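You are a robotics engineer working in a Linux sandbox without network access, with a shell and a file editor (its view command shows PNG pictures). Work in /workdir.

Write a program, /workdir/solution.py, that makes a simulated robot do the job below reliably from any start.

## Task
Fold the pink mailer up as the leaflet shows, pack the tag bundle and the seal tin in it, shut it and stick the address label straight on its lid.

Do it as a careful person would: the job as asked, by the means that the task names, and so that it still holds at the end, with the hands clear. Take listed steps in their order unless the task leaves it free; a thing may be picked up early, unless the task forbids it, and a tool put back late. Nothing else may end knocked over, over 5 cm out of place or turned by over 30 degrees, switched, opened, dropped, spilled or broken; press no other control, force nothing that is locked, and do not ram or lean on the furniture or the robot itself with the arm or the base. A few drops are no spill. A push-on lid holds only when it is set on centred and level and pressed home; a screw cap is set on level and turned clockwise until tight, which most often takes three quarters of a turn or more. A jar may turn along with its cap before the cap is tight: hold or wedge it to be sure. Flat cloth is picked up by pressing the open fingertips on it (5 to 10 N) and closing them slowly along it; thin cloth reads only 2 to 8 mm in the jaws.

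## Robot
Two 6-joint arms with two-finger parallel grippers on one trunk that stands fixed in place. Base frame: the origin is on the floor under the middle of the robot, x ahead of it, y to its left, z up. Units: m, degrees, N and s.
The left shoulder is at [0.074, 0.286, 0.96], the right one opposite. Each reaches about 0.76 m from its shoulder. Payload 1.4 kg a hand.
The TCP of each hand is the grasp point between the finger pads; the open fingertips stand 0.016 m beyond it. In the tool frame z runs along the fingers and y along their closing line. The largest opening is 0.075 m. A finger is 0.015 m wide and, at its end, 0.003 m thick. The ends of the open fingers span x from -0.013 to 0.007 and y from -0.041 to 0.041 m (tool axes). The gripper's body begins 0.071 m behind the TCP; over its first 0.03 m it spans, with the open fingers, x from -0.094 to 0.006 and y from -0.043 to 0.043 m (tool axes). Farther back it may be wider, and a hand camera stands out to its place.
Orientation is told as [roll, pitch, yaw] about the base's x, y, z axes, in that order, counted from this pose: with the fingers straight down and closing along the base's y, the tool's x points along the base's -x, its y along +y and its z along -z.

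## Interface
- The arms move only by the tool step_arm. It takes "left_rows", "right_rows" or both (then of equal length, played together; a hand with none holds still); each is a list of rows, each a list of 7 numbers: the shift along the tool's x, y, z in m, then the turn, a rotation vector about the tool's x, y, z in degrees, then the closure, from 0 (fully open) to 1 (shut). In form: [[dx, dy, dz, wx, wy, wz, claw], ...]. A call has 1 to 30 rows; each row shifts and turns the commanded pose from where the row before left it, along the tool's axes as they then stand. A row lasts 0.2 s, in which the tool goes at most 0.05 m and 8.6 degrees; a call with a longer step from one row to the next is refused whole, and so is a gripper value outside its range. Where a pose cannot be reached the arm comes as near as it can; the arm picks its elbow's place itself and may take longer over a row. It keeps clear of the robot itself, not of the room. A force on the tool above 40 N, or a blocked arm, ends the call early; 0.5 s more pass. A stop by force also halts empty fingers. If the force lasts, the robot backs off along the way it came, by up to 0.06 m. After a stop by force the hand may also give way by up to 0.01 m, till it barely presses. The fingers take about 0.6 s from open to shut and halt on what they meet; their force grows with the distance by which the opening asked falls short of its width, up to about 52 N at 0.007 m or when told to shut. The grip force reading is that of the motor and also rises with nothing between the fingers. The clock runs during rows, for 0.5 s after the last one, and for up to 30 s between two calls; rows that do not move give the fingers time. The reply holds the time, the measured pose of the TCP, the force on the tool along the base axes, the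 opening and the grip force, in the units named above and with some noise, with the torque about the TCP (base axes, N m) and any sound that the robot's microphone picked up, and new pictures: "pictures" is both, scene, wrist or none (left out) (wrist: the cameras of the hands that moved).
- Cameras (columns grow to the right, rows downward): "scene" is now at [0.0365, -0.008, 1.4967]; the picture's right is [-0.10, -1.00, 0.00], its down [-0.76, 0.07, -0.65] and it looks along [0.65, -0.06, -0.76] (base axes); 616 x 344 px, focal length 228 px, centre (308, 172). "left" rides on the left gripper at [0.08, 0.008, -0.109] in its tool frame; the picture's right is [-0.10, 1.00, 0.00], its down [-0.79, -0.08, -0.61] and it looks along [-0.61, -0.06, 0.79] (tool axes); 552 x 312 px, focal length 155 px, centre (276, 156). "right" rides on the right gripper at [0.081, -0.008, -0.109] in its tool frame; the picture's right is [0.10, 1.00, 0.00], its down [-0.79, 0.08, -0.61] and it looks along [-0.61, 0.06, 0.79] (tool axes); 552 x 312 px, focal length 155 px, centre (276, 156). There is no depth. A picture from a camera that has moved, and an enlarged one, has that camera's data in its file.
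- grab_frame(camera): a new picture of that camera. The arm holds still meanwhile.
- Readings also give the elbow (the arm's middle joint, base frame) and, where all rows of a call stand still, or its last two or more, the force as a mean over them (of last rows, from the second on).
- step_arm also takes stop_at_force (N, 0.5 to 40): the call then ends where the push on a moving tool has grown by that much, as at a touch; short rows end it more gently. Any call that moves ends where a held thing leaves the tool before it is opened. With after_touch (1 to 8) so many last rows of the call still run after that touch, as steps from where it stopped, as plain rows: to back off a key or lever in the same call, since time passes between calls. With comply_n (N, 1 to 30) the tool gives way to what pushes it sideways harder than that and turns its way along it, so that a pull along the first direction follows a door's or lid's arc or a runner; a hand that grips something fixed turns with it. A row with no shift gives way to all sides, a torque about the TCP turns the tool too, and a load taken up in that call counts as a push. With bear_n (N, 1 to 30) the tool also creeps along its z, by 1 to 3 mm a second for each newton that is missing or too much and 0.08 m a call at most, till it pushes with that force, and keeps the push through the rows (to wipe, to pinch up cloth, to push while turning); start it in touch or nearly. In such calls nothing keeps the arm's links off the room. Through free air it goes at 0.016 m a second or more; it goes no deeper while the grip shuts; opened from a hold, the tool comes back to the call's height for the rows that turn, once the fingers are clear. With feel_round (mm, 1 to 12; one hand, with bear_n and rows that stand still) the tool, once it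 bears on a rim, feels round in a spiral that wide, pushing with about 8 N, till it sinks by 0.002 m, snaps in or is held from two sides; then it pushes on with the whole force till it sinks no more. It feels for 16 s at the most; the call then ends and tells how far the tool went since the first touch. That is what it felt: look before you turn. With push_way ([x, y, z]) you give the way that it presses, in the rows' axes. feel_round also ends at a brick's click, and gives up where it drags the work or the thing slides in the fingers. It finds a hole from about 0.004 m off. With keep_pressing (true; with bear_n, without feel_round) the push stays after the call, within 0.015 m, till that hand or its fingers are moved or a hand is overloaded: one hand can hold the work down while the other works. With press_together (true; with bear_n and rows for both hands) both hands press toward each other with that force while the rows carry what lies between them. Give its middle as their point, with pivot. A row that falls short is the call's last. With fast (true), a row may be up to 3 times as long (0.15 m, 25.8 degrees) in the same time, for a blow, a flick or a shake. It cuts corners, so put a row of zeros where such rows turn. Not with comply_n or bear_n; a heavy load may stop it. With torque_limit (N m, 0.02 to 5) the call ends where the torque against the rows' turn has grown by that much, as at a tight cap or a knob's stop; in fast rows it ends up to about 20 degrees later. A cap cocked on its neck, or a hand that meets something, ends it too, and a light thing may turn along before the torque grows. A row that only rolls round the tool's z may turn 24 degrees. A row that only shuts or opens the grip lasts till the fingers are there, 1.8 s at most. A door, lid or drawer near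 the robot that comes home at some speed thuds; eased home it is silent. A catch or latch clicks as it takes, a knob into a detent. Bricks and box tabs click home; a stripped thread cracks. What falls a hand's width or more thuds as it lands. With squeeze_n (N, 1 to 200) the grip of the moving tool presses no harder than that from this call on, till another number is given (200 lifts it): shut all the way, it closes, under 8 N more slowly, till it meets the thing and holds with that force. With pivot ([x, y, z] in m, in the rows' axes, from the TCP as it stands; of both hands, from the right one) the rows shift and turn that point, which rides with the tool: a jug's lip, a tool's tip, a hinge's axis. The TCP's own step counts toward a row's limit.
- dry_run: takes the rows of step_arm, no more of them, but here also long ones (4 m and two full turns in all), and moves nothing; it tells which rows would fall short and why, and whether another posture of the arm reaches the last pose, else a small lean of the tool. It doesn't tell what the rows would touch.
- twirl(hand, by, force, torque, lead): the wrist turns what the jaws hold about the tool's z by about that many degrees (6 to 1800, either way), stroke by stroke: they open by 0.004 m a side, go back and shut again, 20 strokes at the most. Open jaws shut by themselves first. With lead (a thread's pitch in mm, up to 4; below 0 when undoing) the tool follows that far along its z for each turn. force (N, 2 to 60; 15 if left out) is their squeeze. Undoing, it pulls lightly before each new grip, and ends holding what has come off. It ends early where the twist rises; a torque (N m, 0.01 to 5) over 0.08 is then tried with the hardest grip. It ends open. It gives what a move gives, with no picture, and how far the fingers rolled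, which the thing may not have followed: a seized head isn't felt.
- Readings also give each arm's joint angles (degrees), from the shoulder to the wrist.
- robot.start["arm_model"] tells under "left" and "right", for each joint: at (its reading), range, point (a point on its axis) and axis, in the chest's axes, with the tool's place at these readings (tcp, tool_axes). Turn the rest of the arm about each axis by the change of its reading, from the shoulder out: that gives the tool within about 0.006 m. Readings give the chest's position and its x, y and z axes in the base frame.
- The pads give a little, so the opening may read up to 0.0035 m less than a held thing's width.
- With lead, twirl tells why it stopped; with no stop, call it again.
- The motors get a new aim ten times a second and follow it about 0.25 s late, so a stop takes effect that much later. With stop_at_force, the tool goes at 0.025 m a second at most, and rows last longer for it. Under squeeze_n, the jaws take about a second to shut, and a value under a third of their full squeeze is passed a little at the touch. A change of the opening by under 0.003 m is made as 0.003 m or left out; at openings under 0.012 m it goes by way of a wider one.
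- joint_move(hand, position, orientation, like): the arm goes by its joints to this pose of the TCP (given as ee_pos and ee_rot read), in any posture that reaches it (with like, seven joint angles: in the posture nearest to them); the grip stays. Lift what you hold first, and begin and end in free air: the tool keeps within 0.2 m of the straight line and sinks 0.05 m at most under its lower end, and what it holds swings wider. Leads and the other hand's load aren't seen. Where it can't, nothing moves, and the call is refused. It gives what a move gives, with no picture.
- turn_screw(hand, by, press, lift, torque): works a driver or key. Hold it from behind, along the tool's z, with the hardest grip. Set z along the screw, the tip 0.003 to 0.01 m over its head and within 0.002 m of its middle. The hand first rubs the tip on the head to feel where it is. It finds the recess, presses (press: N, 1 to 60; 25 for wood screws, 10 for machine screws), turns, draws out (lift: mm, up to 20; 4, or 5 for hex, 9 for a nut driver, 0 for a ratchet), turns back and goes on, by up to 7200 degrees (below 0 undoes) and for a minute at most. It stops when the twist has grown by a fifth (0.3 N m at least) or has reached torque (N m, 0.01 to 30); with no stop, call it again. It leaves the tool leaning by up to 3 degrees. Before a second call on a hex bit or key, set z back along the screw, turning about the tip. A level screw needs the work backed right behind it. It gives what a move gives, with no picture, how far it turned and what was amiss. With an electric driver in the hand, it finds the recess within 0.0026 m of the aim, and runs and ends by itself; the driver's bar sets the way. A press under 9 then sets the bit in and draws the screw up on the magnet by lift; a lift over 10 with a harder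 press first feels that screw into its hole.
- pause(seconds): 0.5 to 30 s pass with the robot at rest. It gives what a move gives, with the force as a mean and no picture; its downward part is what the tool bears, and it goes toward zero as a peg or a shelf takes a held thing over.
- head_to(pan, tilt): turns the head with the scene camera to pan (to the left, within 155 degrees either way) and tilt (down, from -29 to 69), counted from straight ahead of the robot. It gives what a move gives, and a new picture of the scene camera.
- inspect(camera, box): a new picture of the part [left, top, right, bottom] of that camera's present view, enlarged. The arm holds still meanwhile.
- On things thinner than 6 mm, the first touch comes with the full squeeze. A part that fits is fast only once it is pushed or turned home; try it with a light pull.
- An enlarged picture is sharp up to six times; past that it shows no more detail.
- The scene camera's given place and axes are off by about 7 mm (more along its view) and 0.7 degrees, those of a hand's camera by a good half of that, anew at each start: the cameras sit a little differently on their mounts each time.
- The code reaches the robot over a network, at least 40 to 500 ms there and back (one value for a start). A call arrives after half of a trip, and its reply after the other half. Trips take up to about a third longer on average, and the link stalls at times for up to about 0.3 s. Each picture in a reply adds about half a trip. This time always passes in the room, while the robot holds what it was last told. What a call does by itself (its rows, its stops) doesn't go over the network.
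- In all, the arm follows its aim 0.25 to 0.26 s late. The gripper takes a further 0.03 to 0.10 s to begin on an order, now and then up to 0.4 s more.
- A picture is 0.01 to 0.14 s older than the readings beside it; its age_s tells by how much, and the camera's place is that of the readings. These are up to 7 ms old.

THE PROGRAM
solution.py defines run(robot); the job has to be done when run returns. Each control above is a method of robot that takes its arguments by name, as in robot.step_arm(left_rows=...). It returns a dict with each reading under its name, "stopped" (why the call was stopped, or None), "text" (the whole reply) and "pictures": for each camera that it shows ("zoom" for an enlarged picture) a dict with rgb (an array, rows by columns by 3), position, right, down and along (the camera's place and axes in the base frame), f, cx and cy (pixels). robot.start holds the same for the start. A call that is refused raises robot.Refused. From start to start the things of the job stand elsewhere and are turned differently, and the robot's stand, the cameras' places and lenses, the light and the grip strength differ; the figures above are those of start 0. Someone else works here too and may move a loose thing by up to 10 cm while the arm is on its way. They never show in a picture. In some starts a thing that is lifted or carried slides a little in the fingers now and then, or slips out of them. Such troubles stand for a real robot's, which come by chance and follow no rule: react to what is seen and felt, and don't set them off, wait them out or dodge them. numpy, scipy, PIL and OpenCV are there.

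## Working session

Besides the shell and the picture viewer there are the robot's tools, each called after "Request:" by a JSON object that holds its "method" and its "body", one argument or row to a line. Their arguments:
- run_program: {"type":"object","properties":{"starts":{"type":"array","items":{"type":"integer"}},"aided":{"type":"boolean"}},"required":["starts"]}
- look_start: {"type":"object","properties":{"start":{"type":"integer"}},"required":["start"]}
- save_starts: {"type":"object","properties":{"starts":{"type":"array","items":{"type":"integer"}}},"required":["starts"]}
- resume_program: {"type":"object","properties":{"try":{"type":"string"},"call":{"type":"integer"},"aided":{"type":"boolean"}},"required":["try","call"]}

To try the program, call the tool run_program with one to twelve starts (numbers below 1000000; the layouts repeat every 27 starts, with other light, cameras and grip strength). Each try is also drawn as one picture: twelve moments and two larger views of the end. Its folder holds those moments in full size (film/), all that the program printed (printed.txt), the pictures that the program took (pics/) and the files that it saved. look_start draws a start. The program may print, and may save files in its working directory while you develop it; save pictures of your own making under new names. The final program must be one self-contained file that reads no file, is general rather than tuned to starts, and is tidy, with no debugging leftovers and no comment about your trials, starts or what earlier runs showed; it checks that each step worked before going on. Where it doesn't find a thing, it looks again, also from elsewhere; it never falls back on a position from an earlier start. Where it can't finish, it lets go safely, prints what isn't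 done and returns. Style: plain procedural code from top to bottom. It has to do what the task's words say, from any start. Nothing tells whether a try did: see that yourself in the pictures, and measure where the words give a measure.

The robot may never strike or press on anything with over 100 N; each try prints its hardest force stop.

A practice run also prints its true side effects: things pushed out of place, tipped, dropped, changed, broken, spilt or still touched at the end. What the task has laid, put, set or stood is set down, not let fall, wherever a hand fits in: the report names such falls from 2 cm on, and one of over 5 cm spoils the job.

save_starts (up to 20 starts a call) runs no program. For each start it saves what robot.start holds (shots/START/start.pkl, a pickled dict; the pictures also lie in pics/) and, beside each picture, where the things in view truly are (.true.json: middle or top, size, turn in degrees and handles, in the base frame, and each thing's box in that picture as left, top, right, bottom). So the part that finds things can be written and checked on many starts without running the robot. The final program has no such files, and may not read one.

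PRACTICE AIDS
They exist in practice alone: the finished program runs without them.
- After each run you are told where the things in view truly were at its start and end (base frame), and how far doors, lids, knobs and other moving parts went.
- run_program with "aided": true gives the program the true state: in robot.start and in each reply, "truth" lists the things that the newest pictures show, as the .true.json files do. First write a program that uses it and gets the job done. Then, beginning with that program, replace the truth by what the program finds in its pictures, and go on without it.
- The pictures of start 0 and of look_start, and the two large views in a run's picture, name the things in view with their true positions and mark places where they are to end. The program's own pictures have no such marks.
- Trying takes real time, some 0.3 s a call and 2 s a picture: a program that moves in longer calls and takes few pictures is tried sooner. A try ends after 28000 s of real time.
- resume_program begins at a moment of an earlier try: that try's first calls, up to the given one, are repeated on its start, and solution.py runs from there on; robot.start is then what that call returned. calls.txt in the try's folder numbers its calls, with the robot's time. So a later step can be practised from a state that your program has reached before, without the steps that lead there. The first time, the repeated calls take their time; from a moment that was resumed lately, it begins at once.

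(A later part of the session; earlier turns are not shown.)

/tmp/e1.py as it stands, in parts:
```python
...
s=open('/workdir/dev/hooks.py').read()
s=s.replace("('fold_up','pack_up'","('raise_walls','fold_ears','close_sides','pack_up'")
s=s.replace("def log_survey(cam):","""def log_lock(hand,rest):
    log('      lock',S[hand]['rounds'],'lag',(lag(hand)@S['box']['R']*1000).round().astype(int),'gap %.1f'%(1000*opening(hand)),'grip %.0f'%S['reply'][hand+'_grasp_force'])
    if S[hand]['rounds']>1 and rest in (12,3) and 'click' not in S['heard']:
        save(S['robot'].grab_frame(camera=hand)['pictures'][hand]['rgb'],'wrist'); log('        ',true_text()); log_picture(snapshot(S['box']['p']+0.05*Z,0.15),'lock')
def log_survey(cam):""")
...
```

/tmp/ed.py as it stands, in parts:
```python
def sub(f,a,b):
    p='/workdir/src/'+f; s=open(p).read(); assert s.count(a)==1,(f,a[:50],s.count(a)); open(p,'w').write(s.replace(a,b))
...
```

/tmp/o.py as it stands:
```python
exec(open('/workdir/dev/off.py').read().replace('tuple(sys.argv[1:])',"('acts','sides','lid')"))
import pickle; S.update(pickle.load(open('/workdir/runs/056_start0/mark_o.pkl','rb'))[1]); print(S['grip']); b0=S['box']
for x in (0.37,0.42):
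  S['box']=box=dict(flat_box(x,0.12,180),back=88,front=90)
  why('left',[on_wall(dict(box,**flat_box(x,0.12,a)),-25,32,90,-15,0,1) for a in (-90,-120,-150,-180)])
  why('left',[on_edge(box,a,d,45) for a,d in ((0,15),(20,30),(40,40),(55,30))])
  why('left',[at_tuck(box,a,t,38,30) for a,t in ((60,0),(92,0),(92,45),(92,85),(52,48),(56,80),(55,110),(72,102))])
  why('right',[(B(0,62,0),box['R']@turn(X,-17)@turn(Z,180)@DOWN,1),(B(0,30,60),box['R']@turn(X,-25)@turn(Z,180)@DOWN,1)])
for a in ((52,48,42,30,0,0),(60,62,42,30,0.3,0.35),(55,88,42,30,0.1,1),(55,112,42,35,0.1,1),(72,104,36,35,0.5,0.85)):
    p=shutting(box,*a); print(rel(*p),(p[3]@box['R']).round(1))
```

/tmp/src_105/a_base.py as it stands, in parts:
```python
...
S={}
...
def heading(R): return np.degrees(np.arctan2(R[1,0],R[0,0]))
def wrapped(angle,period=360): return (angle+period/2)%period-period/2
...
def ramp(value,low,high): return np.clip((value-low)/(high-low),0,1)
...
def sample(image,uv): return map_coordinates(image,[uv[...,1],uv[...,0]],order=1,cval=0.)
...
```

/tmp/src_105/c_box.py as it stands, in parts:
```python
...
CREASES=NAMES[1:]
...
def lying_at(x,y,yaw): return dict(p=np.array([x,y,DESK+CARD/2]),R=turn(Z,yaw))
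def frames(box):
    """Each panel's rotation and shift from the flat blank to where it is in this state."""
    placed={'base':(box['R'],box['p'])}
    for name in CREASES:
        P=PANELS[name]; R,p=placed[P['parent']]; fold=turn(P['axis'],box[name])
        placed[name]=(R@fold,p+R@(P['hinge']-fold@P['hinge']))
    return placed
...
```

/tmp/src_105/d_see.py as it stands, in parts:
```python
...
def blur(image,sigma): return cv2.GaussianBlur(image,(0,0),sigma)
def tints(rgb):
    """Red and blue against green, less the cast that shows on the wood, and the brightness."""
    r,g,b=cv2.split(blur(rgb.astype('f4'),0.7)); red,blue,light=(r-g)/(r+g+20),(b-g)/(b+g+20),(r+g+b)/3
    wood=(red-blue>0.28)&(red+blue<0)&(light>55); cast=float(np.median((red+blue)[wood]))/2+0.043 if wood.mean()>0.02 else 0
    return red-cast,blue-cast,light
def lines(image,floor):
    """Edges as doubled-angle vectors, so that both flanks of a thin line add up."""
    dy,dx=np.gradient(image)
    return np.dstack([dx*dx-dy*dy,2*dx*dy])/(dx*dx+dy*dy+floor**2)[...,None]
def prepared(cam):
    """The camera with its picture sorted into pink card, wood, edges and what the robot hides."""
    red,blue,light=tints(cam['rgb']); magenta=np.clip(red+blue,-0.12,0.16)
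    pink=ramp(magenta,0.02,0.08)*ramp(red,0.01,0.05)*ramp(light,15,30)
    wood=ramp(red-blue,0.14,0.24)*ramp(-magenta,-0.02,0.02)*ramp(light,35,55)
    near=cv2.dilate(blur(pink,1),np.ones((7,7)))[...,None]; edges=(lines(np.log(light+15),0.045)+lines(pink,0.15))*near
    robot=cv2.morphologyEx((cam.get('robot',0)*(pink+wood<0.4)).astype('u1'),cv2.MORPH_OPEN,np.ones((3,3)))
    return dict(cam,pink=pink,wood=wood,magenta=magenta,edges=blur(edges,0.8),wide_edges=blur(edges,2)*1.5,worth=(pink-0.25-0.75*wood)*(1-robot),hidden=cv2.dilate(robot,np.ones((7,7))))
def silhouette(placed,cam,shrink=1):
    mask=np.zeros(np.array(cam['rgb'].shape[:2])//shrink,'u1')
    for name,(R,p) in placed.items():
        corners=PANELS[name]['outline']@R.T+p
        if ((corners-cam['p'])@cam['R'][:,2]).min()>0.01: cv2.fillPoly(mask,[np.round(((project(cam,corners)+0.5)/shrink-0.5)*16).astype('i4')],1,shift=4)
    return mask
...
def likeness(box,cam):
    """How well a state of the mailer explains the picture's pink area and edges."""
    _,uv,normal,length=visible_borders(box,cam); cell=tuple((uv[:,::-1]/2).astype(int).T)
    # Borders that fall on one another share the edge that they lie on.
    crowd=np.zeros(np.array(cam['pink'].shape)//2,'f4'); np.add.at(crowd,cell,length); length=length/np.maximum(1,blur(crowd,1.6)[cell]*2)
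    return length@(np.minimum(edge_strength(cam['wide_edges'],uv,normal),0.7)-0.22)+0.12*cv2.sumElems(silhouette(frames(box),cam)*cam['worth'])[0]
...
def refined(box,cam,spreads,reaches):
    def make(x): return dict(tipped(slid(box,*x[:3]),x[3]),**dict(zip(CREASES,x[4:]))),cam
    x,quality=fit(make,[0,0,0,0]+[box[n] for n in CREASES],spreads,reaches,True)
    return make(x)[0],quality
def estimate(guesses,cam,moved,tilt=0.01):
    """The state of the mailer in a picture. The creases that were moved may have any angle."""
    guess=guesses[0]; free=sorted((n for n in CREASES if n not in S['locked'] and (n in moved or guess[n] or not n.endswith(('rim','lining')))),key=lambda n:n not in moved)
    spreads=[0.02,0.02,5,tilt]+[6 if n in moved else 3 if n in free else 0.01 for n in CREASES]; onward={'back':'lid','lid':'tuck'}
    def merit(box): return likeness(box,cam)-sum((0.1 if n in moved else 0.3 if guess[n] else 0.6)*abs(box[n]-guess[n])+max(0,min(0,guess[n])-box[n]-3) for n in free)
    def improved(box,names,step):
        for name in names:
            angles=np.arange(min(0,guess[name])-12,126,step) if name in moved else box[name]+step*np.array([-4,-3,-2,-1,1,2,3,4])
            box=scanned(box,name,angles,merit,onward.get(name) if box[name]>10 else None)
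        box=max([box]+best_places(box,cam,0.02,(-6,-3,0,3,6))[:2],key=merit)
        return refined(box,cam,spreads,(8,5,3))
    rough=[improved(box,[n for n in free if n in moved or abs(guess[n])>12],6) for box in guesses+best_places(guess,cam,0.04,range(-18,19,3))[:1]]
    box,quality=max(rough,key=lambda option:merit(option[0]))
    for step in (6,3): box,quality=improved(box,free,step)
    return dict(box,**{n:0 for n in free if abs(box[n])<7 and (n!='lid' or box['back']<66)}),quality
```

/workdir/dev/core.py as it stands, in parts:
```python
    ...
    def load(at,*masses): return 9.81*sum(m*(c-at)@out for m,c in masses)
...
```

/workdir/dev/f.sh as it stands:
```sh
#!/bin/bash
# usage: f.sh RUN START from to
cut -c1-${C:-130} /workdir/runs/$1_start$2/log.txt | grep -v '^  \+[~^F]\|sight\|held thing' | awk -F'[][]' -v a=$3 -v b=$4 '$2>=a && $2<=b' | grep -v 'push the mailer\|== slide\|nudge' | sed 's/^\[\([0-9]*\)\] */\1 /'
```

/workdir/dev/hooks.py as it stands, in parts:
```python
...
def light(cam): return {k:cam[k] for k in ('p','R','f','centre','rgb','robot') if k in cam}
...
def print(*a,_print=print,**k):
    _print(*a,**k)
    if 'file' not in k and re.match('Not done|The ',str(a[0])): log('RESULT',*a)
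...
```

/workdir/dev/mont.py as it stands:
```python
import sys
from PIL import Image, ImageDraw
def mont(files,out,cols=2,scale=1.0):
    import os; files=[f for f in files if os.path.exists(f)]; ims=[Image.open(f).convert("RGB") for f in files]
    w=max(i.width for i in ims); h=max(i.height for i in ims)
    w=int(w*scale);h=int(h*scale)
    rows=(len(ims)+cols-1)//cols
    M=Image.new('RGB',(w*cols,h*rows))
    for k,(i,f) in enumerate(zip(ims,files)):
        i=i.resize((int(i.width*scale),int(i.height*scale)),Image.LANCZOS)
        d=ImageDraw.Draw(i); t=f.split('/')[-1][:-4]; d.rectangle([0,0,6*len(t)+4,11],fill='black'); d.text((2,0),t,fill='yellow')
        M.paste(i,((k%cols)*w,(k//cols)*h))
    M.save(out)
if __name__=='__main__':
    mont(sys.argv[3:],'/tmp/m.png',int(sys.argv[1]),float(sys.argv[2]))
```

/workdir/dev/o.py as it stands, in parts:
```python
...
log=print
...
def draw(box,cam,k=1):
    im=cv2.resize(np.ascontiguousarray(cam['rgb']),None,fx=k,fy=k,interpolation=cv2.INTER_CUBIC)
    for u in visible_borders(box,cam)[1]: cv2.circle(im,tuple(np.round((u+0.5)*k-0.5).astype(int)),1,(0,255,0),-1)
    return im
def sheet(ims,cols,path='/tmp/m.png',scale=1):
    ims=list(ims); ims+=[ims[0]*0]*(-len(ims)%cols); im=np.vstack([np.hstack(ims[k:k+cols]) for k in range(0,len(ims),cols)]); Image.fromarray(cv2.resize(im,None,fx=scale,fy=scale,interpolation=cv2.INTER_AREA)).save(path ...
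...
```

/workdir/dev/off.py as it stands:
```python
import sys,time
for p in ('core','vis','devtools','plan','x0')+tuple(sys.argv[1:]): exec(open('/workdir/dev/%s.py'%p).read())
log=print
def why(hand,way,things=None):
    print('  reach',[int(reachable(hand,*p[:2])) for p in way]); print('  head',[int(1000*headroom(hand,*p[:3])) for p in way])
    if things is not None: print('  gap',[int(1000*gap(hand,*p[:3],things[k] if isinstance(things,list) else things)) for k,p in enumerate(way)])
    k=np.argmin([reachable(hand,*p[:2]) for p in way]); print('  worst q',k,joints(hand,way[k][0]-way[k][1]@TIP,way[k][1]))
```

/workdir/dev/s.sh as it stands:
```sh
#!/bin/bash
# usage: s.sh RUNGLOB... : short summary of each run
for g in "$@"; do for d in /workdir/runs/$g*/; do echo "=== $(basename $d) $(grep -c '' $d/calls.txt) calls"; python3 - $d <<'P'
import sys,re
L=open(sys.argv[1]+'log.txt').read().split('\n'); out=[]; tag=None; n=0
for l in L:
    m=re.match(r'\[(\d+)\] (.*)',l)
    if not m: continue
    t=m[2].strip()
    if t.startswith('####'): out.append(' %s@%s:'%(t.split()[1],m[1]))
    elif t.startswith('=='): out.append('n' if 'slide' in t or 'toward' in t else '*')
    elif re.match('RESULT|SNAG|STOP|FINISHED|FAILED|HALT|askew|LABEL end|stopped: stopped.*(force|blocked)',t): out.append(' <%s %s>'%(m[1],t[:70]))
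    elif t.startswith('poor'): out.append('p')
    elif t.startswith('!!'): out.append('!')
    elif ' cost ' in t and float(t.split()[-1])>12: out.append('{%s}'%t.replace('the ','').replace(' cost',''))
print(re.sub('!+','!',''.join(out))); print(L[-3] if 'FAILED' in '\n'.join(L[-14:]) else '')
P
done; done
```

```bash
cd /workdir; dev/s.sh 106 | sed -E 's/ [a-z]+@[0-9]+:\*?( |$)/ /g; s/\{hold mailer (1|2)[0-9.]+\}//g; s/\^+//g; s/<[0-9]+ (stopped|STOP)[^>]*>//g' | cut -c1-900
```

```text
=== 106_start132 663 calls
 back@75:*nnpp half@134:*p over@168:* bleft@202:* fright@242:* fleft@259:** sleft@287:*pp sright@335:*pp tag@379:*{pack tag bundle 27.0}ppp sea@453:*{pack seal tin 21.6}pp wleft@485:*p wright@503:*p lid@521:**ppp curl@558:*pp label@598:*p   <634 SNAG stick the label on : the arms were stopped: stopped in row 2 (lef>p press@644:p <661 askew 0.7486133971073059> <662 LABEL end [19.  1. 57.] yaw -1.0 tilt 2 [0.806, 0.81]> <662 RESULT The mailer is folded, packed, shut and labelled.> <662 FINISHED real=2606>

=== 106_start134 790 calls
 back@75:*n{push mailer 17.0}nnnn front@182:* bright@217:* lean@253: fleft@269:* sleft@287:* sright@337:*p!p tag@380:*{pack tag bundle 22.7}ppp sea@486:*{pack seal tin 43.7}!ppp wleft@557:*p wright@576:*p lid@594:**p*ppp curl@643:*pp*p label@708:*npn{take label 14.8} <788 askew 0.19707794279129587> <789 LABEL end [21. -1. 57.] yaw -1.0 tilt 2 [0.806, 0.81]> <789 RESULT The mailer is folded, packed, shut and labelled.> <789 FINISHED real=2858>

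=== 106_start135 618 calls
 back@75:*nnp front@148:* over@165:*{fold back 13.8} bleft@197:* fright@236:* sleft@271:* tag@364:**{pack tag bundle 15.5} wleft@433:** lid@483:***p curl@526:*p press@603: <616 askew 0.41772419294457563> <617 LABEL end [16.  1. 57.] yaw -1.0 tilt 2 [0.806, 0.81]> <617 RESULT The mailer is folded, packed, shut and labelled.> <617 FINISHED real=2565>

=== 106_start136 876 calls
nnn back@182:*nn front@255:* over@272:*{fold back 14.4} bleft@311:* fright@351:* sleft@387:* sright@435:*p tag@483:**ppp sea@535:*pp wleft@571:*p wright@589:*p lid@607:**p*ppp curl@656:*pp label@700:*npnpnnpnpnpnpn <812 SNAG stick the label on : could not turn the lid toward the label>p* <874 askew 2.467626657810115> <875 LABEL end [20.  5. 57.] yaw 2.0 tilt 2 [0.806, 0.81]> <875 RESULT The mailer is folded, packed, shut and labelled.> <875 FINISHED real=3370>

=== 106_start137 683 calls
 back@75:*nnn front@159:* bright@195:* lean@231:* fleft@268:* sleft@286:* tag@391:**{pack tag bundle 12.2}p sea@457:*p wleft@491:*p wright@509:*p lid@527:***p curl@574:*pp label@614:*n <681 askew 1.1337832937647363> <682 LABEL end [18.  6. 57.] yaw 1.0 tilt 2 [0.807, 0.81]> <682 RESULT The mailer is folded, packed, shut and labelled.> <682 FINISHED real=2907>

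=== 106_start138 597 calls
 back@75:*nn front@147:* bright@182:* lean@216:* fleft@253:* sleft@271:* tag@360:*{pack tag bundle 20.8} wleft@418:* lid@452:***pp curl@500:*p label@539:*p press@579:p <595 askew 0.7935122862670028> <596 LABEL end [19.  1. 57.] yaw 0.0 tilt 2 [0.806, 0.81]> <596 RESULT The mailer is folded, packed, shut and labelled.> <596 FINISHED real=2386>

=== 106_start139 866 calls
 back@75:*nn front@148:* over@166:*{fold back 15.1} bleft@202:* lean@221:*{lean lid back 13.3} fleft@259:** sleft@287:* sright@337:*p tag@376:**p <535 SNAG pack the tag bundle : the tag bundle could not be lined up>p*{pack tag bundle 17.2}ppp sea@612:*{pack seal tin 39.4}pp wright@661:*p*p* lid@713:**ppp curl@750:*pp label@793:*nppp press@848:!p <864 askew 0.33080591250069347> <865 LABEL end [20. 12. 58.] yaw 1.0 tilt 2 [0.807, 0.81]> <865 RESULT The mailer is folded, packed, shut and labelled.> <865 FINISHED real=3444>

=== 106_start140 895 calls
n back@157:*np front@214:* over@231:*{fold back 14.4} bleft@269:* fright@308:** sleft@352:*p sright@401:*p tag@444:**p{pack tag bundle 20.3}pp sea@491:*pp wleft@526:*p*p*p*p <602 SNAG shut it : could not fold the left wing> wleft@602:*p*p wright@639:*p*p lid@675:**p*pp curl@723:*p label@762:*nnpnpnnnppp press@877:p <893 askew 1.8894004068756658> <894 LABEL end [14. -1. 57.] yaw 2.0 tilt 2 [0.806, 0.81]> <894 RESULT The mailer is folded, packed, shut and labelled.> <894 FINISHED real=3583>

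=== 106_start142 609 calls
n back@158:*n front@215:* bright@248:* lean@283:* fleft@321:* sleft@339:* sright@387:*pp tag@428:*{pack tag bundle 21.1}p!p sea@463:*pp wleft@493:*p wright@511:*p*   <532 SNAG fold the right wing : the arms were stopped: stopped in row 2 (le>p* <546 SNAG fold the right wing : the left jaws are empty>p* <557 SNAG fold the right wing : the left jaws are empty>p <564 SNAG shut it : could not fold the right wing> <568 SNAG fold the left wing : the right jaws are empty>p* <578 SNAG fold the left wing : the right jaws are empty>p* <589 SNAG fold the left wing : the right jaws are empty>p* <600 SNAG fold the left wing : the right jaws are empty>p <608 SNAG shut it : could not fold the left wing> <608 RESULT Not done: shut it, stick the label on.> <608 FINISHED real=2421>

=== 106_start143 631 calls
 back@76:*nn front@145:* bright@178:* lean@214:* fleft@252:* sleft@271:* tag@356:*{pack tag bundle 19.0} wleft@421:* wright@438:**{fold right wing 12.7}* lid@489:***ppp label@573:* <629 askew 0.9571658800176692> <630 RESULT The mailer is folded, packed, shut and labelled.> <630 FINISHED real=2830>

=== 106_start144 422 calls
 back@75:*nnnnnn   <152 SNAG slide the blank to the desk's edge : the arms were stopped: stopp>nnnn front@257:* over@274:*{fold back 15.7} bleft@310:* fright@349:* <353 SNAG fold the right front ear : the left jaws are empty>* <362 SNAG fold the right front ear : the left jaws are empty>* <371 SNAG fold the right front ear : the left jaws are empty>* <380 SNAG fold the right front ear : the left jaws are empty> <385 SNAG fold the ears in : could not fold the right front ear> bleft@385: fright@385:* <389 SNAG fold the right front ear : the left jaws are empty>* <398 SNAG fold the right front ear : the left jaws are empty>* <407 SNAG fold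 the right front ear : the left jaws are empty>* <416 SNAG fold the right front ear : the left jaws are empty> <421 SNAG fold the ears in : could not fold the right front ear> <421 RESULT Not done: fold the ears in, close the sides, pack the mailer, s> <42

=== 106_start158 649 calls
 back@75:*nnp front@149:* bright@184:* lean@220:* fleft@257:** sleft@286:* sright@330:*pp tag@376:*{pack tag bundle 18.2}pp sea@426:*pp wleft@460:*p wright@477:*p lid@495:**p*ppp curl@545:*pp label@585:*p{pin label down 12.5}   <621 SNAG stick the label on : the arms were stopped: stopped in row 2 (lef>p press@631:p <647 askew 0.4400824625467976> <648 LABEL end [22.  1. 57.] yaw -1.0 tilt 2 [0.806, 0.81]> <648 RESULT The mailer is folded, packed, shut and labelled.> <648 FINISHED real=2514>
```

```bash
cd /workdir; C=190 dev/f.sh 106 144 255 385 | grep -v ' lock '; echo; C=210 dev/f.sh 106 142 490 570
```

```text
257 look (365 151 -84 t0) 0.84 T(367 153 751 -83 t0)  back 53 lid 6/0 LG 13/0
257 #### front  t=566 real=769
257 == raise the front wall
257 tip the mailer cost 0.1
265 look (383 154 -84 t47) 0.90 T(386 156 792 -84 t47)  back ?/49 LG 12
265 pinch the front wall cost 0.2
269 opening right 0.0013
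274 look (392 145 -78 t0) 0.80 T(393 147 751 -78 t0)  front 48 back 47 lid 4/0 LG 12
274 #### over  t=620 real=839
274 == stand the back wall up
274 pair 14.4+1.3
274 or 14.4+1.3
274 fold the back cost 15.7
279 hold right lag [-2  3  4] push 14.0
287 bend left lag [  0 -10   3] push 5.6
292 look (378 151 -85 t0) 0.83 T(379 152 751 -85 t0)  front 48 back 85 LG 12
292 #### bright  t=682 real=942
292 == fold the right back ear
292 pair 5.9+0.8
292 or 3.0+1.0
292 fold the right back ear cost 4.0
297 hold left lag [-5 -3  2] push 6.0
304 bend right lag [ 1 -7 -3] push 1.5
310 look (380 151 -85 t0) 0.80 T(381 153 751 -85 t0)  front 48 back 63 lid -0/-5 RBE ?/95 LG 12/18
310 #### bleft  t=744 real=1039
310 == fold the left back ear
310 pair 8.5+0.4
310 or 2.4+1.0
310 fold the left back ear cost 3.4
316 hold right lag [-2  4  2] push 6.0
322 bend left lag [ -4 -14   8] push 1.5
329 look (381 152 -85 t0) 0.82 T(382 154 751 -85 t0)  front 48 back 55 RBE ?/95 LBE 102 LG 12/21
329 #### lean  t=806 real=1129
329 == lean the lid back
329 lean the lid back cost 5.3
333 grip right right back ear [ 0.112  0.084 -0.   ] opening 0.001
341 bend left lag [  5 -13 -11] push 1.8
349 look (384 161 -89 t0) 0.78 T(384 163 751 -89 t0)  front 47 back 66/70 lid -9/-17 tuck 0/7 RBE ?/92 LBE 102 LG 12/18
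349 #### fright  t=869 real=1247
349 == fold the right front ear
349 pair 1.1+0.2
349 fold the right front ear cost 1.4
353 grip left front [-0.025 -0.088  0.   ] opening 0.0
353 SNAG fold the right front ear : the left jaws are empty
358 look (383 160 -87 t0) 0.83 T(384 162 751 -86 t0)  front 38/46 back 63 lid -9/-14 RBE ?/92 LBE 102 LG 12/19
358 == fold the right front ear
358 pair 0.6+0.2
358 fold the right front ear cost 0.8
362 grip left front [-0.025 -0.088  0.   ] opening 0.0
362 SNAG fold the right front ear : the left jaws are empty
367 look (381 160 -86 t0) 0.82 T(382 162 751 -86 t0)  front 38/46 back 63 lid -9 RBE ?/92 LBE 102 LG 12/19
367 == fold the right front ear
367 pair 0.6+0.2
367 fold the right front ear cost 0.8
371 grip left front [-0.025 -0.088  0.   ] opening 0.0
371 SNAG fold the right front ear : the left jaws are empty
376 look (380 160 -86 t0) 0.85 T(381 162 751 -86 t0)  front 38/46 back 63 lid -9 tuck 0/7 RBE ?/92 LBE 102 LG 12/19
376 == fold the right front ear
376 pair 0.6+0.2
376 fold the right front ear cost 0.8
380 grip left front [-0.025 -0.088  0.   ] opening 0.0
380 SNAG fold the right front ear : the left jaws are empty
385 look (380 160 -86 t0) 0.84 T(381 162 751 -86 t0)  front 38/46 back 63 lid -9/-14 tuck 0/7 RBE ?/92 LBE 102 LG 12/19
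385 SNAG fold the ears in : could not fold the right front ear
385 #### bright  t=965 real=1355
385 #### bleft  t=965 real=1355
385 #### lean  t=965 real=1355
385 #### fright  t=965 real=1355
385 == fold the right front ear
385 pair 0.6+0.2
385 fold the right front ear cost 0.8

491 poor look 0.60 T(383 139 751 -83 t0)  lid -13 LG 16/20
492 look (383 148 -81 t0) 0.60 T(383 139 751 -83 t0)  lid -13/-10 LG 16
493 #### wleft  t=1174 real=1986
493 == fold the left wing
493 pair 0.4+0.1
493 fold the left wing cost 0.5
497 grip right front [ 0.02  -0.088  0.   ] opening 0.0014
503 bend left lag [-1 -6 -2] push 2.9
510 poor look 0.62 T(383 140 751 -83 t0)  lid -16/-12 LG 92
511 look (384 149 -81 t0) 0.62 T(383 140 751 -83 t0)  lid -16/-12 LG 92
511 #### wright  t=1225 real=2096
511 == fold the right wing
511 pair 0.5+0.3
511 fold the right wing cost 0.7
515 grip left front [-0.035 -0.088  0.   ] opening 0.0014
521 bend right lag [ 2 -8 -1] push 2.9
528 poor look 0.45 T(382 141 751 -83 t0)  lid -9/-17 RG ?/97 LG 92
530 look (359 146 -81 t0) 0.45 T(382 141 751 -83 t0)  lid -9/-17 RG ?/97 LG 92
530 == fold the right wing
530 pair 3.8+0.0
530 fold the right wing cost 3.8
532 stopped: stopped in row 2 (left hand): the force on the tool passed its limit at 44 N (the readings
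532 STOP []
532 SNAG fold the right wing : the arms were stopped: stopped in row 2 (left hand): the force on the tool passed its limit at 44 N (the readings are from after the stop); the commanded pose is now the measure
540 poor look 0.45 T(393 139 751 -83 t0)  lid -8/-15 RG ?/97 LG 92
542 look (372 144 -81 t0) 0.47 T(393 139 751 -83 t0)  lid -8 RG ?/97 LG 92
542 == fold the right wing
542 pair 3.9+0.0
542 fold the right wing cost 4.0
546 grip left front [-0.035 -0.088  0.   ] opening 0.0
546 SNAG fold the right wing : the left jaws are empty
551 poor look 0.45 T(403 137 751 -88 t0)  lid -8/-11 RG ?/97 LG 92
553 look (379 144 -86 t0) 0.44 T(403 137 751 -88 t0)  lid -8 RG ?/96 LG 92
553 == fold the right wing
553 pair 4.1+0.0
553 fold the right wing cost 4.2
557 grip left front [-0.02  -0.088  0.   ] opening 0.0
557 SNAG fold the right wing : the left jaws are empty
562 poor look 0.47 T(412 135 751 -90 t0)  lid -8 RG ?/97 LG 92/96
564 look (383 143 -88 t0) 0.47 T(412 135 751 -90 t0)  lid -8/0 RG ?/97 LG 92
564 SNAG shut it : could not fold the right wing
564 #### wleft  t=1346 real=2305
564 == fold the left wing
564 pair 0.4+0.0
564 fold the left wing cost 0.4
568 grip right front [ 0.02  -0.088  0.   ] opening 0.0
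568 SNAG fold the left wing : the right jaws are empty
```

```bash
cd /workdir; ls runs/106_start142/v5[1-6]*look* runs/106_start142/v3[38]*look*; python3 dev/mont.py 3 0.8 runs/106_start142/v339*look* runs/106_start142/v511*look* runs/106_start142/v530*look* runs/106_start142/v553*look* runs/106_start144/v349*look* runs/106_start144/v358*look*
```

```text
runs/106_start142/v339_021_look.jpg
runs/106_start142/v387_023_look.jpg
runs/106_start142/v511_044_look.jpg
runs/106_start142/v530_045_look.jpg
runs/106_start142/v542_046_look.jpg
runs/106_start142/v553_047_look.jpg
runs/106_start142/v564_048_look.jpg
```

View /tmp/m.png

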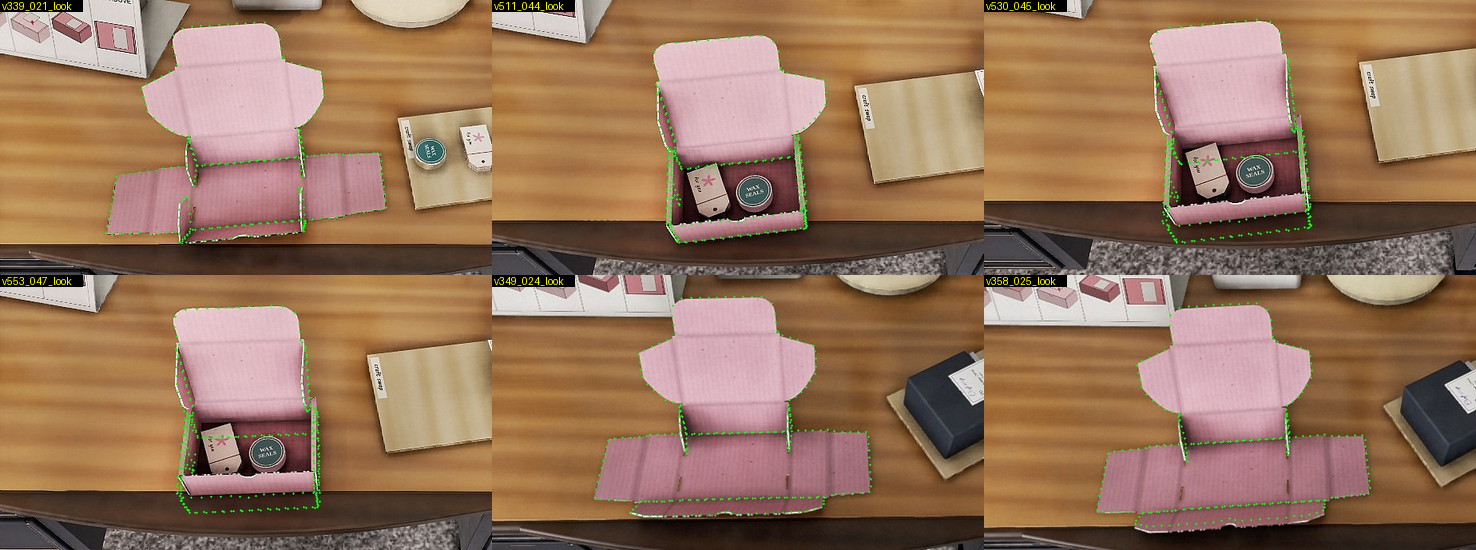

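```bash
cd /workdir; cat > /tmp/t2.py <<'E'
exec(open('/workdir/dev/o.py').read())
ims=[]
for f in ('look511','look530','look553'):
    d=pickle.load(open('runs/106_start142/%s.pkl'%f,'rb')); cam=prepared(d['cam']); S['locked']=d['locked']; b=d['box']
    m=[t for t in d['truth'] if t['name']=='pink mailer'][0]
    t=dict(b,**lying_at(m['centre'][0],m['centre'][1]+0.008,m['yaw']+2),lid=-10); t['right wing']=90*(f!='look511')
    t2,q=refined(t,cam,[0.02,0.02,5,0.01]+[0.01 if n in S['locked'] else 5 for n in CREASES],(5,3))
    print(f,likeness(b,cam),likeness(t2,cam),q['share'],t2['p'],[g['p'] for g in d['guesses']])
    ims+=[np.uint8(255*np.dstack([cam['pink'],cam['wood']*0.6,cam['hidden']*0.7])),draw(t2,cam)]
sheet(ims[::2]+ims[1::2],3,scale=0.8)
E
python3 /tmp/t2.py
```

```text
look511 3740.721967502759 3752.5442586765043 0.6115107913669064 [0.384 0.149 0.751] [array([0.383, 0.148, 0.751]), array([0.384, 0.149, 0.751])]
look530 3574.8353510887778 3560.364204669925 0.5928449744463373 [0.383 0.15  0.751] [array([0.384, 0.149, 0.751]), array([0.359, 0.146, 0.751])]
look553 3302.1903137754575 2665.4364549819193 0.5161290322580645 [0.404 0.147 0.751] [array([0.372, 0.144, 0.751]), array([0.381, 0.145, 0.751])]
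```

View /tmp/m.png

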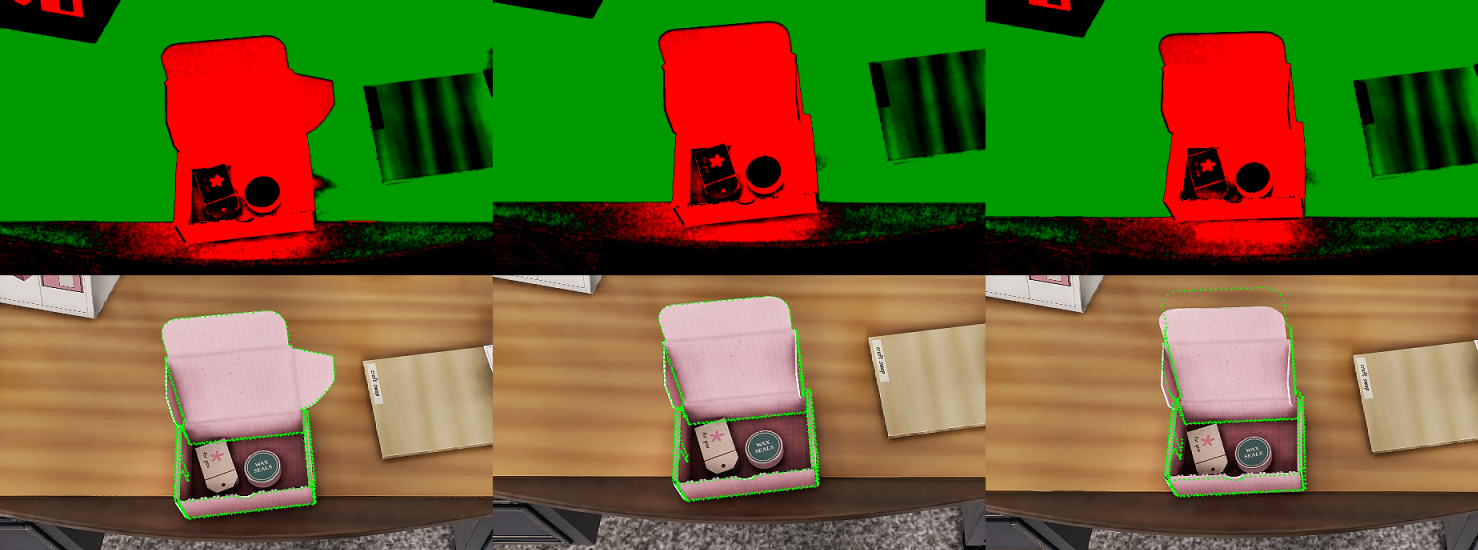

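```bash
cd /workdir; cat > /tmp/t2.py <<'E'
exec(open('/workdir/dev/o.py').read())
import random
fs=sorted(glob.glob('runs/10[3-6]_*/look*.pkl')); print(len(fs)); random.seed(1)
rows=[]
for f in ['runs/106_start142/look511.pkl']+random.sample(fs,150):
    d=pickle.load(open(f,'rb')); cam=prepared(d['cam']); b=d['box']; red,blue,light=tints(cam['rgb']); usual=np.median(light[cam['wood']>0.5])
    sil=silhouette(frames(b),cam); out=(cv2.dilate(sil,np.ones((9,9)))==0)&(cv2.dilate(sil,np.ones((61,61)))>0)&(cam['pink']>0.5); ins=(cv2.erode(sil,np.ones((5,5)))>0)&(cam['pink']>0.5)
    band=ins&(cv2.erode(sil,np.ones((15,15)))==0)
    P=lambda a,q:np.round(np.percentile(a,q),2) if len(a) else None
    rows.append((-out.sum(),f[5:],len(d['locked']),int(usual),'out',P(light[out]/usual,(10,50,90)),P((red+blue)[out],(50,90)),'band',P(light[band]/usual,(2,10,50)),'in',P(light[ins]/usual,(2,10)),P((red+blue)[ins&(light<0.6*usual)],(10,50))))
for r in sorted(rows,key=lambda r:r[0])[:24]: print(*r)
E
python3 /tmp/t2.py
```

```text
1702
-5033 106_start142/look511.pkl 12 122 out [0.26 0.35 0.49] [0.07 0.1 ] band [0.76 0.9  1.44] in [0.3  0.57] [0.23 0.3 ]
-5033 106_start142/look511.pkl 12 122 out [0.26 0.35 0.49] [0.07 0.1 ] band [0.76 0.9  1.44] in [0.3  0.57] [0.23 0.3 ]
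-4825 106_start142/look449.pkl 12 120 out [0.26 0.34 0.5 ] [0.08 0.1 ] band [0.79 0.9  1.66] in [0.42 0.69] [0.27 0.31]
-4259 105_start134/look399.pkl 12 107 out [0.29 0.4  0.46] [0.07 0.08] band [0.77 1.02 1.74] in [0.37 0.68] [0.27 0.34]
-4244 105_start139/look661.pkl 0 124 out [0.23 0.38 1.26] [0.06 0.13] band [0.24 0.38 0.82] in [0.2  0.28] [0.08 0.28]
-3419 106_start136/look607.pkl 12 99 out [0.26 0.36 0.41] [0.07 0.1 ] band [0.42 0.75 1.26] in [0.3  0.53] [0.22 0.32]
-3365 105_start132/look157.pkl 0 93 out [0.32 0.43 0.5 ] [0.07 0.09] band [0.79 0.87 1.15] in [0.8  1.02] [0.18 0.21]
-3320 106_start139/look863.pkl 12 120 out [0.24 0.38 0.44] [0.09 0.13] band [0.31 0.53 1.08] in [0.42 0.72] [0.21 0.28]
-3245 106_start136/look520.pkl 12 98 out [0.27 0.37 0.42] [0.07 0.09] band [0.42 1.02 1.83] in [0.39 0.67] [0.25 0.33]
-3178 103_start119/look477.pkl 12 135 out [0.19 0.49 0.64] [0.07 0.1 ] band [0.41 0.79 1.49] in [0.31 0.59] [0.28 0.36]
-2610 106_start139/look303.pkl 0 114 out [0.34 0.43 0.66] [0.07 0.13] band [0.45 0.77 1.47] in [0.29 0.54] [0.17 0.31]
-2596 105_start141/look696.pkl 12 123 out [0.44 0.5  0.58] [0.07 0.08] band [0.28 0.38 1.41] in [0.44 0.78] [0.22 0.26]
-2490 104_start121/look596.pkl 12 95 out [0.3  0.38 0.43] [0.07 0.1 ] band [0.33 0.45 0.92] in [0.47 0.79] [0.21 0.24]
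-2487 104_start121/look520.pkl 12 95 out [0.3  0.39 0.45] [0.08 0.1 ] band [0.35 0.49 0.95] in [0.47 0.74] [0.15 0.24]
-2450 103_start117/look604.pkl 12 104 out [0.27 0.34 0.38] [0.07 0.1 ] band [0.27 0.37 1.05] in [0.4  0.82] [0.21 0.24]
-2399 105_start153/look624.pkl 12 109 out [0.25 0.28 0.33] [0.07 0.09] band [0.31 0.46 0.83] in [0.45 0.75] [0.18 0.23]
-2330 106_start142/look542.pkl 12 123 out [0.35 0.39 0.47] [0.07 0.08] band [0.28 0.31 1.19] in [0.23 0.38] [0.07 0.25]
-2242 103_start112/look718.pkl 12 88 out [0.5  0.59 0.67] [0.09 0.12] band [0.44 0.76 1.33] in [0.62 0.99] [0.23 0.3 ]
-2225 103_start119/look155.pkl 0 139 out [0.38 0.49 0.69] [0.06 0.08] band [1.14 1.23 1.34] in [1.17 1.27] [0.15 0.22]
-2173 106_start139/look769.pkl 12 120 out [0.39 0.44 0.5 ] [0.07 0.09] band [0.39 0.49 1.35] in [0.51 0.72] [0.21 0.25]
-2105 106_start139/look596.pkl 12 118 out [0.27 0.42 0.53] [0.07 0.09] band [0.32 1.07 1.5 ] in [0.32 0.57] [0.26 0.35]
-2041 103_start115/look701.pkl 12 102 out [0.24 0.27 0.3 ] [0.08 0.11] band [0.57 0.76 1.23] in [0.27 0.52] [0.22 0.3 ]
-2036 104_start124/look580.pkl 12 105 out [0.22 0.24 0.27] [0.09 0.13] band [0.45 0.57 0.82] in [0.57 0.84] [0.2  0.23]
-1876 103_start109/look485.pkl 12 88 out [0.27 0.31 0.42] [0.07 0.09] band [0.48 0.67 1.58] in [0.38 0.65] [0.24 0.31]
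```

```bash
cd /workdir; cat > dev/lk.py <<'E'
exec(open('/workdir/dev/o.py').read())
import random
from multiprocessing import Pool
cv2.setNumThreads(1)
old_prepared=prepared
def new_prepared(cam):
    red,blue,light=tints(cam['rgb']); wood=ramp(red-blue,0.14,0.24)*ramp(-red-blue,-0.02,0.02)*ramp(light,35,55)
    usual=np.median(light[wood>0.5]) if wood.mean()>0.03 else 115
    magenta=np.clip(red+blue-0.085*ramp(-light/usual,-0.85,-0.6),-0.12,0.16); pink=ramp(magenta,0.02,0.08)*ramp(red,0.01,0.05)*ramp(light,15,30)
    near=cv2.dilate(blur(pink,1),np.ones((7,7)))[...,None]; edges=(lines(np.log(light+15),0.045)+lines(pink,0.15))*near
    robot=cv2.morphologyEx((cam.get('robot',0)*(pink+wood<0.4)).astype('u1'),cv2.MORPH_OPEN,np.ones((3,3)))
    return dict(cam,pink=pink,wood=wood,magenta=magenta,edges=blur(edges,0.8),wide_edges=blur(edges,2)*1.5,worth=(pink-0.25-0.75*wood)*(1-robot),hidden=cv2.dilate(robot,np.ones((7,7))))
def one(f):
    d=pickle.load(open(f,'rb')); S['locked']=d['locked']; T={t['name']:t for t in d['truth']}; m=T.get('pink mailer'); out=[]
    if not m: return None
    for P in (old_prepared,new_prepared):
        b,q=estimate(d['guesses'],P(d['cam']),d['ranges'],d['tilt'])
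        out.append(np.r_[(b['p'][:2]-m['centre'][:2])*1000,wrapped(heading(b['R'])-m['yaw']),q['share'],[b[n]-T['pink mailer '+k]['now'] if 'pink mailer '+k in T else np.nan for n,k in (('front','front wall'),('back','back wall'),('lid','lid'),('tuck','tuck flap'))]])
    return f,len(d['locked']),np.array(out)
if __name__=='__main__':
    fs=sorted(glob.glob('runs/10[3-6]_*/look*.pkl')); random.seed(2); fs=random.sample(fs,int(sys.argv[1]))+glob.glob('runs/106_start142/look5*.pkl')
    with Pool(2) as p: R=[r for r in p.map(one,fs,4) if r]
    pickle.dump(R,open('/tmp/lk.pkl','wb'))
    for name,sel in (('open',lambda r:r[1]==0),('locked',lambda r:r[1]>0)):
        A=np.array([r[2] for r in R if sel(r)]); print(name,len(A),'share',A[:,:,3].mean(0),'p10',np.percentile(A[:,:,3],10,axis=0)); print(' mean abs',np.nanmean(np.abs(A),0))
    for f,l,o in R:
        dd=np.abs(o[0]-o[1])
        if dd[:2].max()>4 or np.nanmax(dd[4:],initial=0)>9: print(f[5:],l,o[0].round(1),o[1].round(1))
E
timeout 570 python3 dev/lk.py 260
```

```text
open 123 share [0.807 0.873] p10 [0.707 0.789]
 mean abs [[6.937 5.911 0.999 0.807 1.207 3.029 3.967 1.009]
 [6.96  5.912 1.06  0.873 1.133 2.729 3.894 1.693]]
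locked 144 share [0.633 0.656] p10 [0.514 0.535]
 mean abs [[7.137 5.998 1.018 0.633 1.832 1.209 2.345 3.342]
 [6.656 5.978 1.013 0.656 1.832 1.209 2.359 3.621]]
103_start112/look628.pkl 12 [ 1.9  7.   0.6  0.7 -2.9  nan  1.7  3.2] [  1.4   0.8   1.3   0.7  -2.9   nan   4.  -17.2]
105_start139/look534.pkl 0 [  3.   -2.9   0.5   0.7 -14.6   5.6  -6.9  -0.6] [ 2.4 -2.4  0.2  0.8 -0.7  5.2 -5.9 -0.6]
103_start117/look628.pkl 12 [-2.9 -3.3  0.9  0.6 -1.7  nan  1.5 17. ] [-2.6 -3.1  0.9  0.6 -1.7  nan  1.7  5. ]
105_start153/look572.pkl 12 [-2.3 -5.3 -0.1  0.7 -1.8  nan  2.5  2.1] [-2.  -5.  -0.   0.6 -1.8  nan  2.7 14.1]
106_start136/look774.pkl 12 [ 4.2 -3.1 -0.3  0.6 -1.6  nan -1.6  9. ] [ 3.3 -3.1 -0.3  0.7 -1.6  nan -3.  18. ]
104_start123/look599.pkl 12 [-5.2  5.6  2.2  0.6 -1.7  nan  1.2  2. ] [ -5.2   5.7   2.2   0.6  -1.7   nan   1.6 -21.3]
105_start139/look642.pkl 0 [-1.3 -1.7  0.4  0.2  nan 14.7 21.4  8. ] [-9.1 -7.6  6.7  0.2  nan 14.3 16.9 20.6]
106_start142/look596.pkl 12 [-30.    8.    2.4   0.4  -7.6   nan   5.1  -0.3] [-19.2   8.6   2.6   0.4  -7.6   nan   9.7  -0.3]
105_start139/look533.pkl 0 [  2.4  -3.    0.5   0.7 -12.    5.   -4.7  -0.6] [ 2.1 -2.5  0.3  0.8 -0.4  4.  -3.5 -0.6]
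103_start111/look562.pkl 12 [ 11.8  -5.4  -0.5   0.6  -3.4   nan  -2.2 -16.3] [11.1 -5.1 -0.5  0.7 -3.4  nan -2.3  2. ]
106_start142/look530.pkl 12 [-22.5   4.9   1.7   0.4  -1.3  -1.3  -8.7  -0.3] [-2.   8.4  1.5  0.6 -1.3 -1.3  2.5 -0.3]
106_start142/look596.pkl 12 [-30.    8.    2.4   0.4  -7.6   nan   5.1  -0.3] [-19.2   8.6   2.6   0.4  -7.6   nan   9.7  -0.3]
106_start142/look564.pkl 12 [-28.6   8.8   1.6   0.4  -4.9   nan   0.6  -0.3] [-21.2   9.3   1.5   0.4  -4.9   nan   3.5  -0.3]
106_start142/look585.pkl 12 [-28.1   7.8   2.4   0.4  -7.6   nan   5.8  -0.3] [-18.6   8.4   2.4   0.4  -7.6   nan   9.6  -0.3]
106_start142/look575.pkl 12 [-23.9   8.7   1.9   0.5  -7.6   nan   7.5  -0.3] [-18.5   9.3   1.6   0.4  -7.6   nan   9.9  -0.3]
```

```bash
cd /workdir; python3 - <<'E'
exec(open('/workdir/dev/ed.py').read())
sub('d_see.py',"[6 if n in moved else 3 if n in free else 0.01 for n in CREASES]","[0.01 if n not in free else 6 if n in moved else 3 for n in CREASES]")
sub('d_see.py',"""    red,blue,light=tints(cam['rgb']); magenta=np.clip(red+blue,-0.12,0.16)
    pink=ramp(magenta,0.02,0.08)*ramp(red,0.01,0.05)*ramp(light,15,30)
    wood=ramp(red-blue,0.14,0.24)*ramp(-magenta,-0.02,0.02)*ramp(light,35,55)
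""","""    red,blue,light=tints(cam['rgb']); wood=ramp(red-blue,0.14,0.24)*ramp(-red-blue,-0.02,0.02)*ramp(light,35,55)
    # Card in the shade is deeper pink than the glow that it casts on dark things.
    shade=ramp(-light/(np.median(light[wood>0.5]) if wood.mean()>0.03 else 115),-0.85,-0.6)
    magenta=np.clip(red+blue-0.085*shade,-0.12,0.16); pink=ramp(magenta,0.02,0.08)*ramp(red,0.01,0.05)*ramp(light,15,30)
""")
E
cat > /tmp/t2.py <<'E'
exec(open('/workdir/dev/o.py').read())
for f in ('look542','look553','look564','look585','look596'):
    d=pickle.load(open('runs/106_start142/%s.pkl'%f,'rb')); cam=prepared(d['cam']); S['locked']=d['locked']
    m=[t for t in d['truth'] if t['name']=='pink mailer'][0]; print([round(d['box'][n]) for n in ('front','back','lid','tuck')],end=' ')
    b,q=estimate([dict(g,front=88,back=88) for g in d['guesses']],cam,d['ranges'],d['tilt']); print(f,(b['p'][:2]-m['centre'][:2])*1000,round(q['share'],2),b['lid'])
E
python3 /tmp/t2.py; sed -n 40,83p src/g_room.py; grep -c . runs/106_start144/raw.txt; grep -n "^\[35[0-3]\]" runs/106_start144/raw.txt | cut -c1-200; ls runs/106_start144/pics | sed -n '1,3p'
```

```text
[86, 86, -11, 0] look542 [-22.996   5.735] 0.46 -16.177860849262622
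[86, 81, -5, 0] look553 [-2.527  9.614] 0.63 -5.014528567330545
[84, 78, 0, 0] look564 [0.447 9.934] 0.71 -4.23691342772033
[84, 78, -1, 0] look585 [0.178 9.318] 0.71 -3.3925277294428784
[82, 75, 3, 0] look596 [ 0.059 10.084] 0.68 -3.3733140845559033
def locate(name,cam,centre,half):
    """The place near centre that looks most like this thing, with a score near 1 if it is there."""
    symmetry=LOOKS[name][0]; rough=search(name,cam,centre,half,0.003,range(0,symmetry,10))
    return search(name,cam,rough['p'],0.008,0.001,heading(rough['R'])+np.arange(-9,10,1.5)*(symmetry>1) if symmetry>1 else [0])
def placed(thing,points): return thing['p']+points@thing['R'].T
def block(xs,ys,zs): return np.array([(x,y,z) for x in xs for y in ys for z in zs],float)/1000
def place_feeder(label):
    """Note the feeder, which stands under the label's inner end, and the label's sticky free end."""
    sides=np.linspace(-60,60,9); points=block(sides,sides+41,(0,-20,-40,-60)); shell=(np.abs(points[:,:2]-[0,0.041]).max(1)>0.059)|(points[:,2]==0)
    end=np.r_[block(range(-36,37,12),[-26],[0]),block(range(-30,31,10),[-42],[0])]
    S.update(label=label,feeder=thick(placed(label,points[shell]),0.002),sticky=placed(label,end)); S['room']=np.r_[S['fixed'],S['feeder'],thick(S['sticky'],0.003)]
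def front_edge(cam):
    """The desk's front edge, as its inward normal and that normal's product with its points."""
    light=tints(cam['rgb'])[2]; top=cam['wood']*ramp(light/np.median(light[cam['wood']>0.5]),0.55,0.75)
    points=grid((0.45,0),0.45,0.002,DESK)[50:250,50::3]; wood,pink=overhead(cam,top,points),overhead(cam,cam['pink'],points); found=[]
    for j in range(wood.shape[1]):
        i=np.argmax(np.convolve(wood[:,j],np.ones(15)/15,'valid')>0.8)
        if i>10 and pink[i-10:i+5,j].mean()<0.2 and wood[i-10:i-4,j].max()<0.3: found.append(points[i+8,j]-X*0.002*(wood[i-6:i+9,j].sum()-0.5))
    if len(found)<12: raise RuntimeError('found no edge of the desk')
    found=np.array(found); pairs=np.random.default_rng(0).integers(len(found),size=(200,2))
    normals=[unit(np.cross(found[max(pair)]-found[min(pair)],Z)) for pair in pairs if pair[0]!=pair[1]]; starts=[found[a] for a,b in pairs if a!=b]
    on_line=max((np.abs((found-start)@normal)<0.003 for normal,start in zip(normals,starts)),key=np.sum)
    slope,at=np.polyfit(found[on_line,1],found[on_line,0],1); normal=unit([1,-slope,0])
    # A dark moulding carries the top on beyond the veneer.
    return normal,normal[0]*at-0.057
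def inside_edge(points): return points@S['edge'][0]-S['edge'][1]
def on_board(points,margin=0.):
    local=(points-S['label']['p'])@S['label']['R']
    return (np.abs(local[...,0])<0.087-margin)&(np.abs(local[...,1]+0.045)<0.162-margin)
def map_desk(cam):
    """Note how much room each place on the desk has, and where things stand in the hands' way."""
    points=grid((0.4,0),0.7,0.005,DESK); label=S['label']
    bare=(overhead(cam,cam['wood'],points)>0.4)|(overhead(cam,cv2.dilate(silhouette(frames(S['box']),cam),np.ones((7,7))),points)>0.1)|(inside_edge(points)<0.2)
    clutter=cv2.morphologyEx((~bare).astype('u1'),cv2.MORPH_OPEN,np.ones((4,4)))>0
    # The board's things hide the desk behind them, but nothing stands there.
    shade=np.zeros(cam['pink'].shape,'u1'); corners=placed(label,np.r_[block((-90,90),(-210,120),(-84,-55)),block((-65,65),(-45,105),[0])])
    cv2.fillConvexPoly(shade,cv2.convexHull(project(cam,corners).astype('i4')),1); clutter&=overhead(cam,cv2.dilate(shade,np.ones((5,5))),points)<0.1
    S['space']=distance_transform_edt(~(clutter|on_board(points)))*0.005
    rim=points[(np.abs(distance_transform_edt(clutter)-3)<0.5)&(np.abs(points[...,1])<0.62)&(points[...,0]<0.82)]; rim=rim[np.unique(np.round(rim/0.035),axis=0,return_index=True)[1]]
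    S['fixed']=np.concatenate([thick(rim+Z*z+X*0.2*z,0.02) for z in (0.02,0.07,0.12,0.17,0.22)])
    place_feeder(label)
def space(places):
    """The distance to the nearest thing on the desk, from places given as x + iy."""
    return sample(S['space'],np.stack([places.imag+0.7,places.real+0.3],-1)/0.005)
422
350:[350] F [4, 1] step_arm ['stops so far: 1']
351:[351] F [6, 2] step_arm ['stops so far: 1']
352:[352] F [4, 1] step_arm ['stops so far: 1']
353:[353] F [3, 2] step_arm ['stops so far: 1']
000_left.json
000_left.png
000_right.json
```

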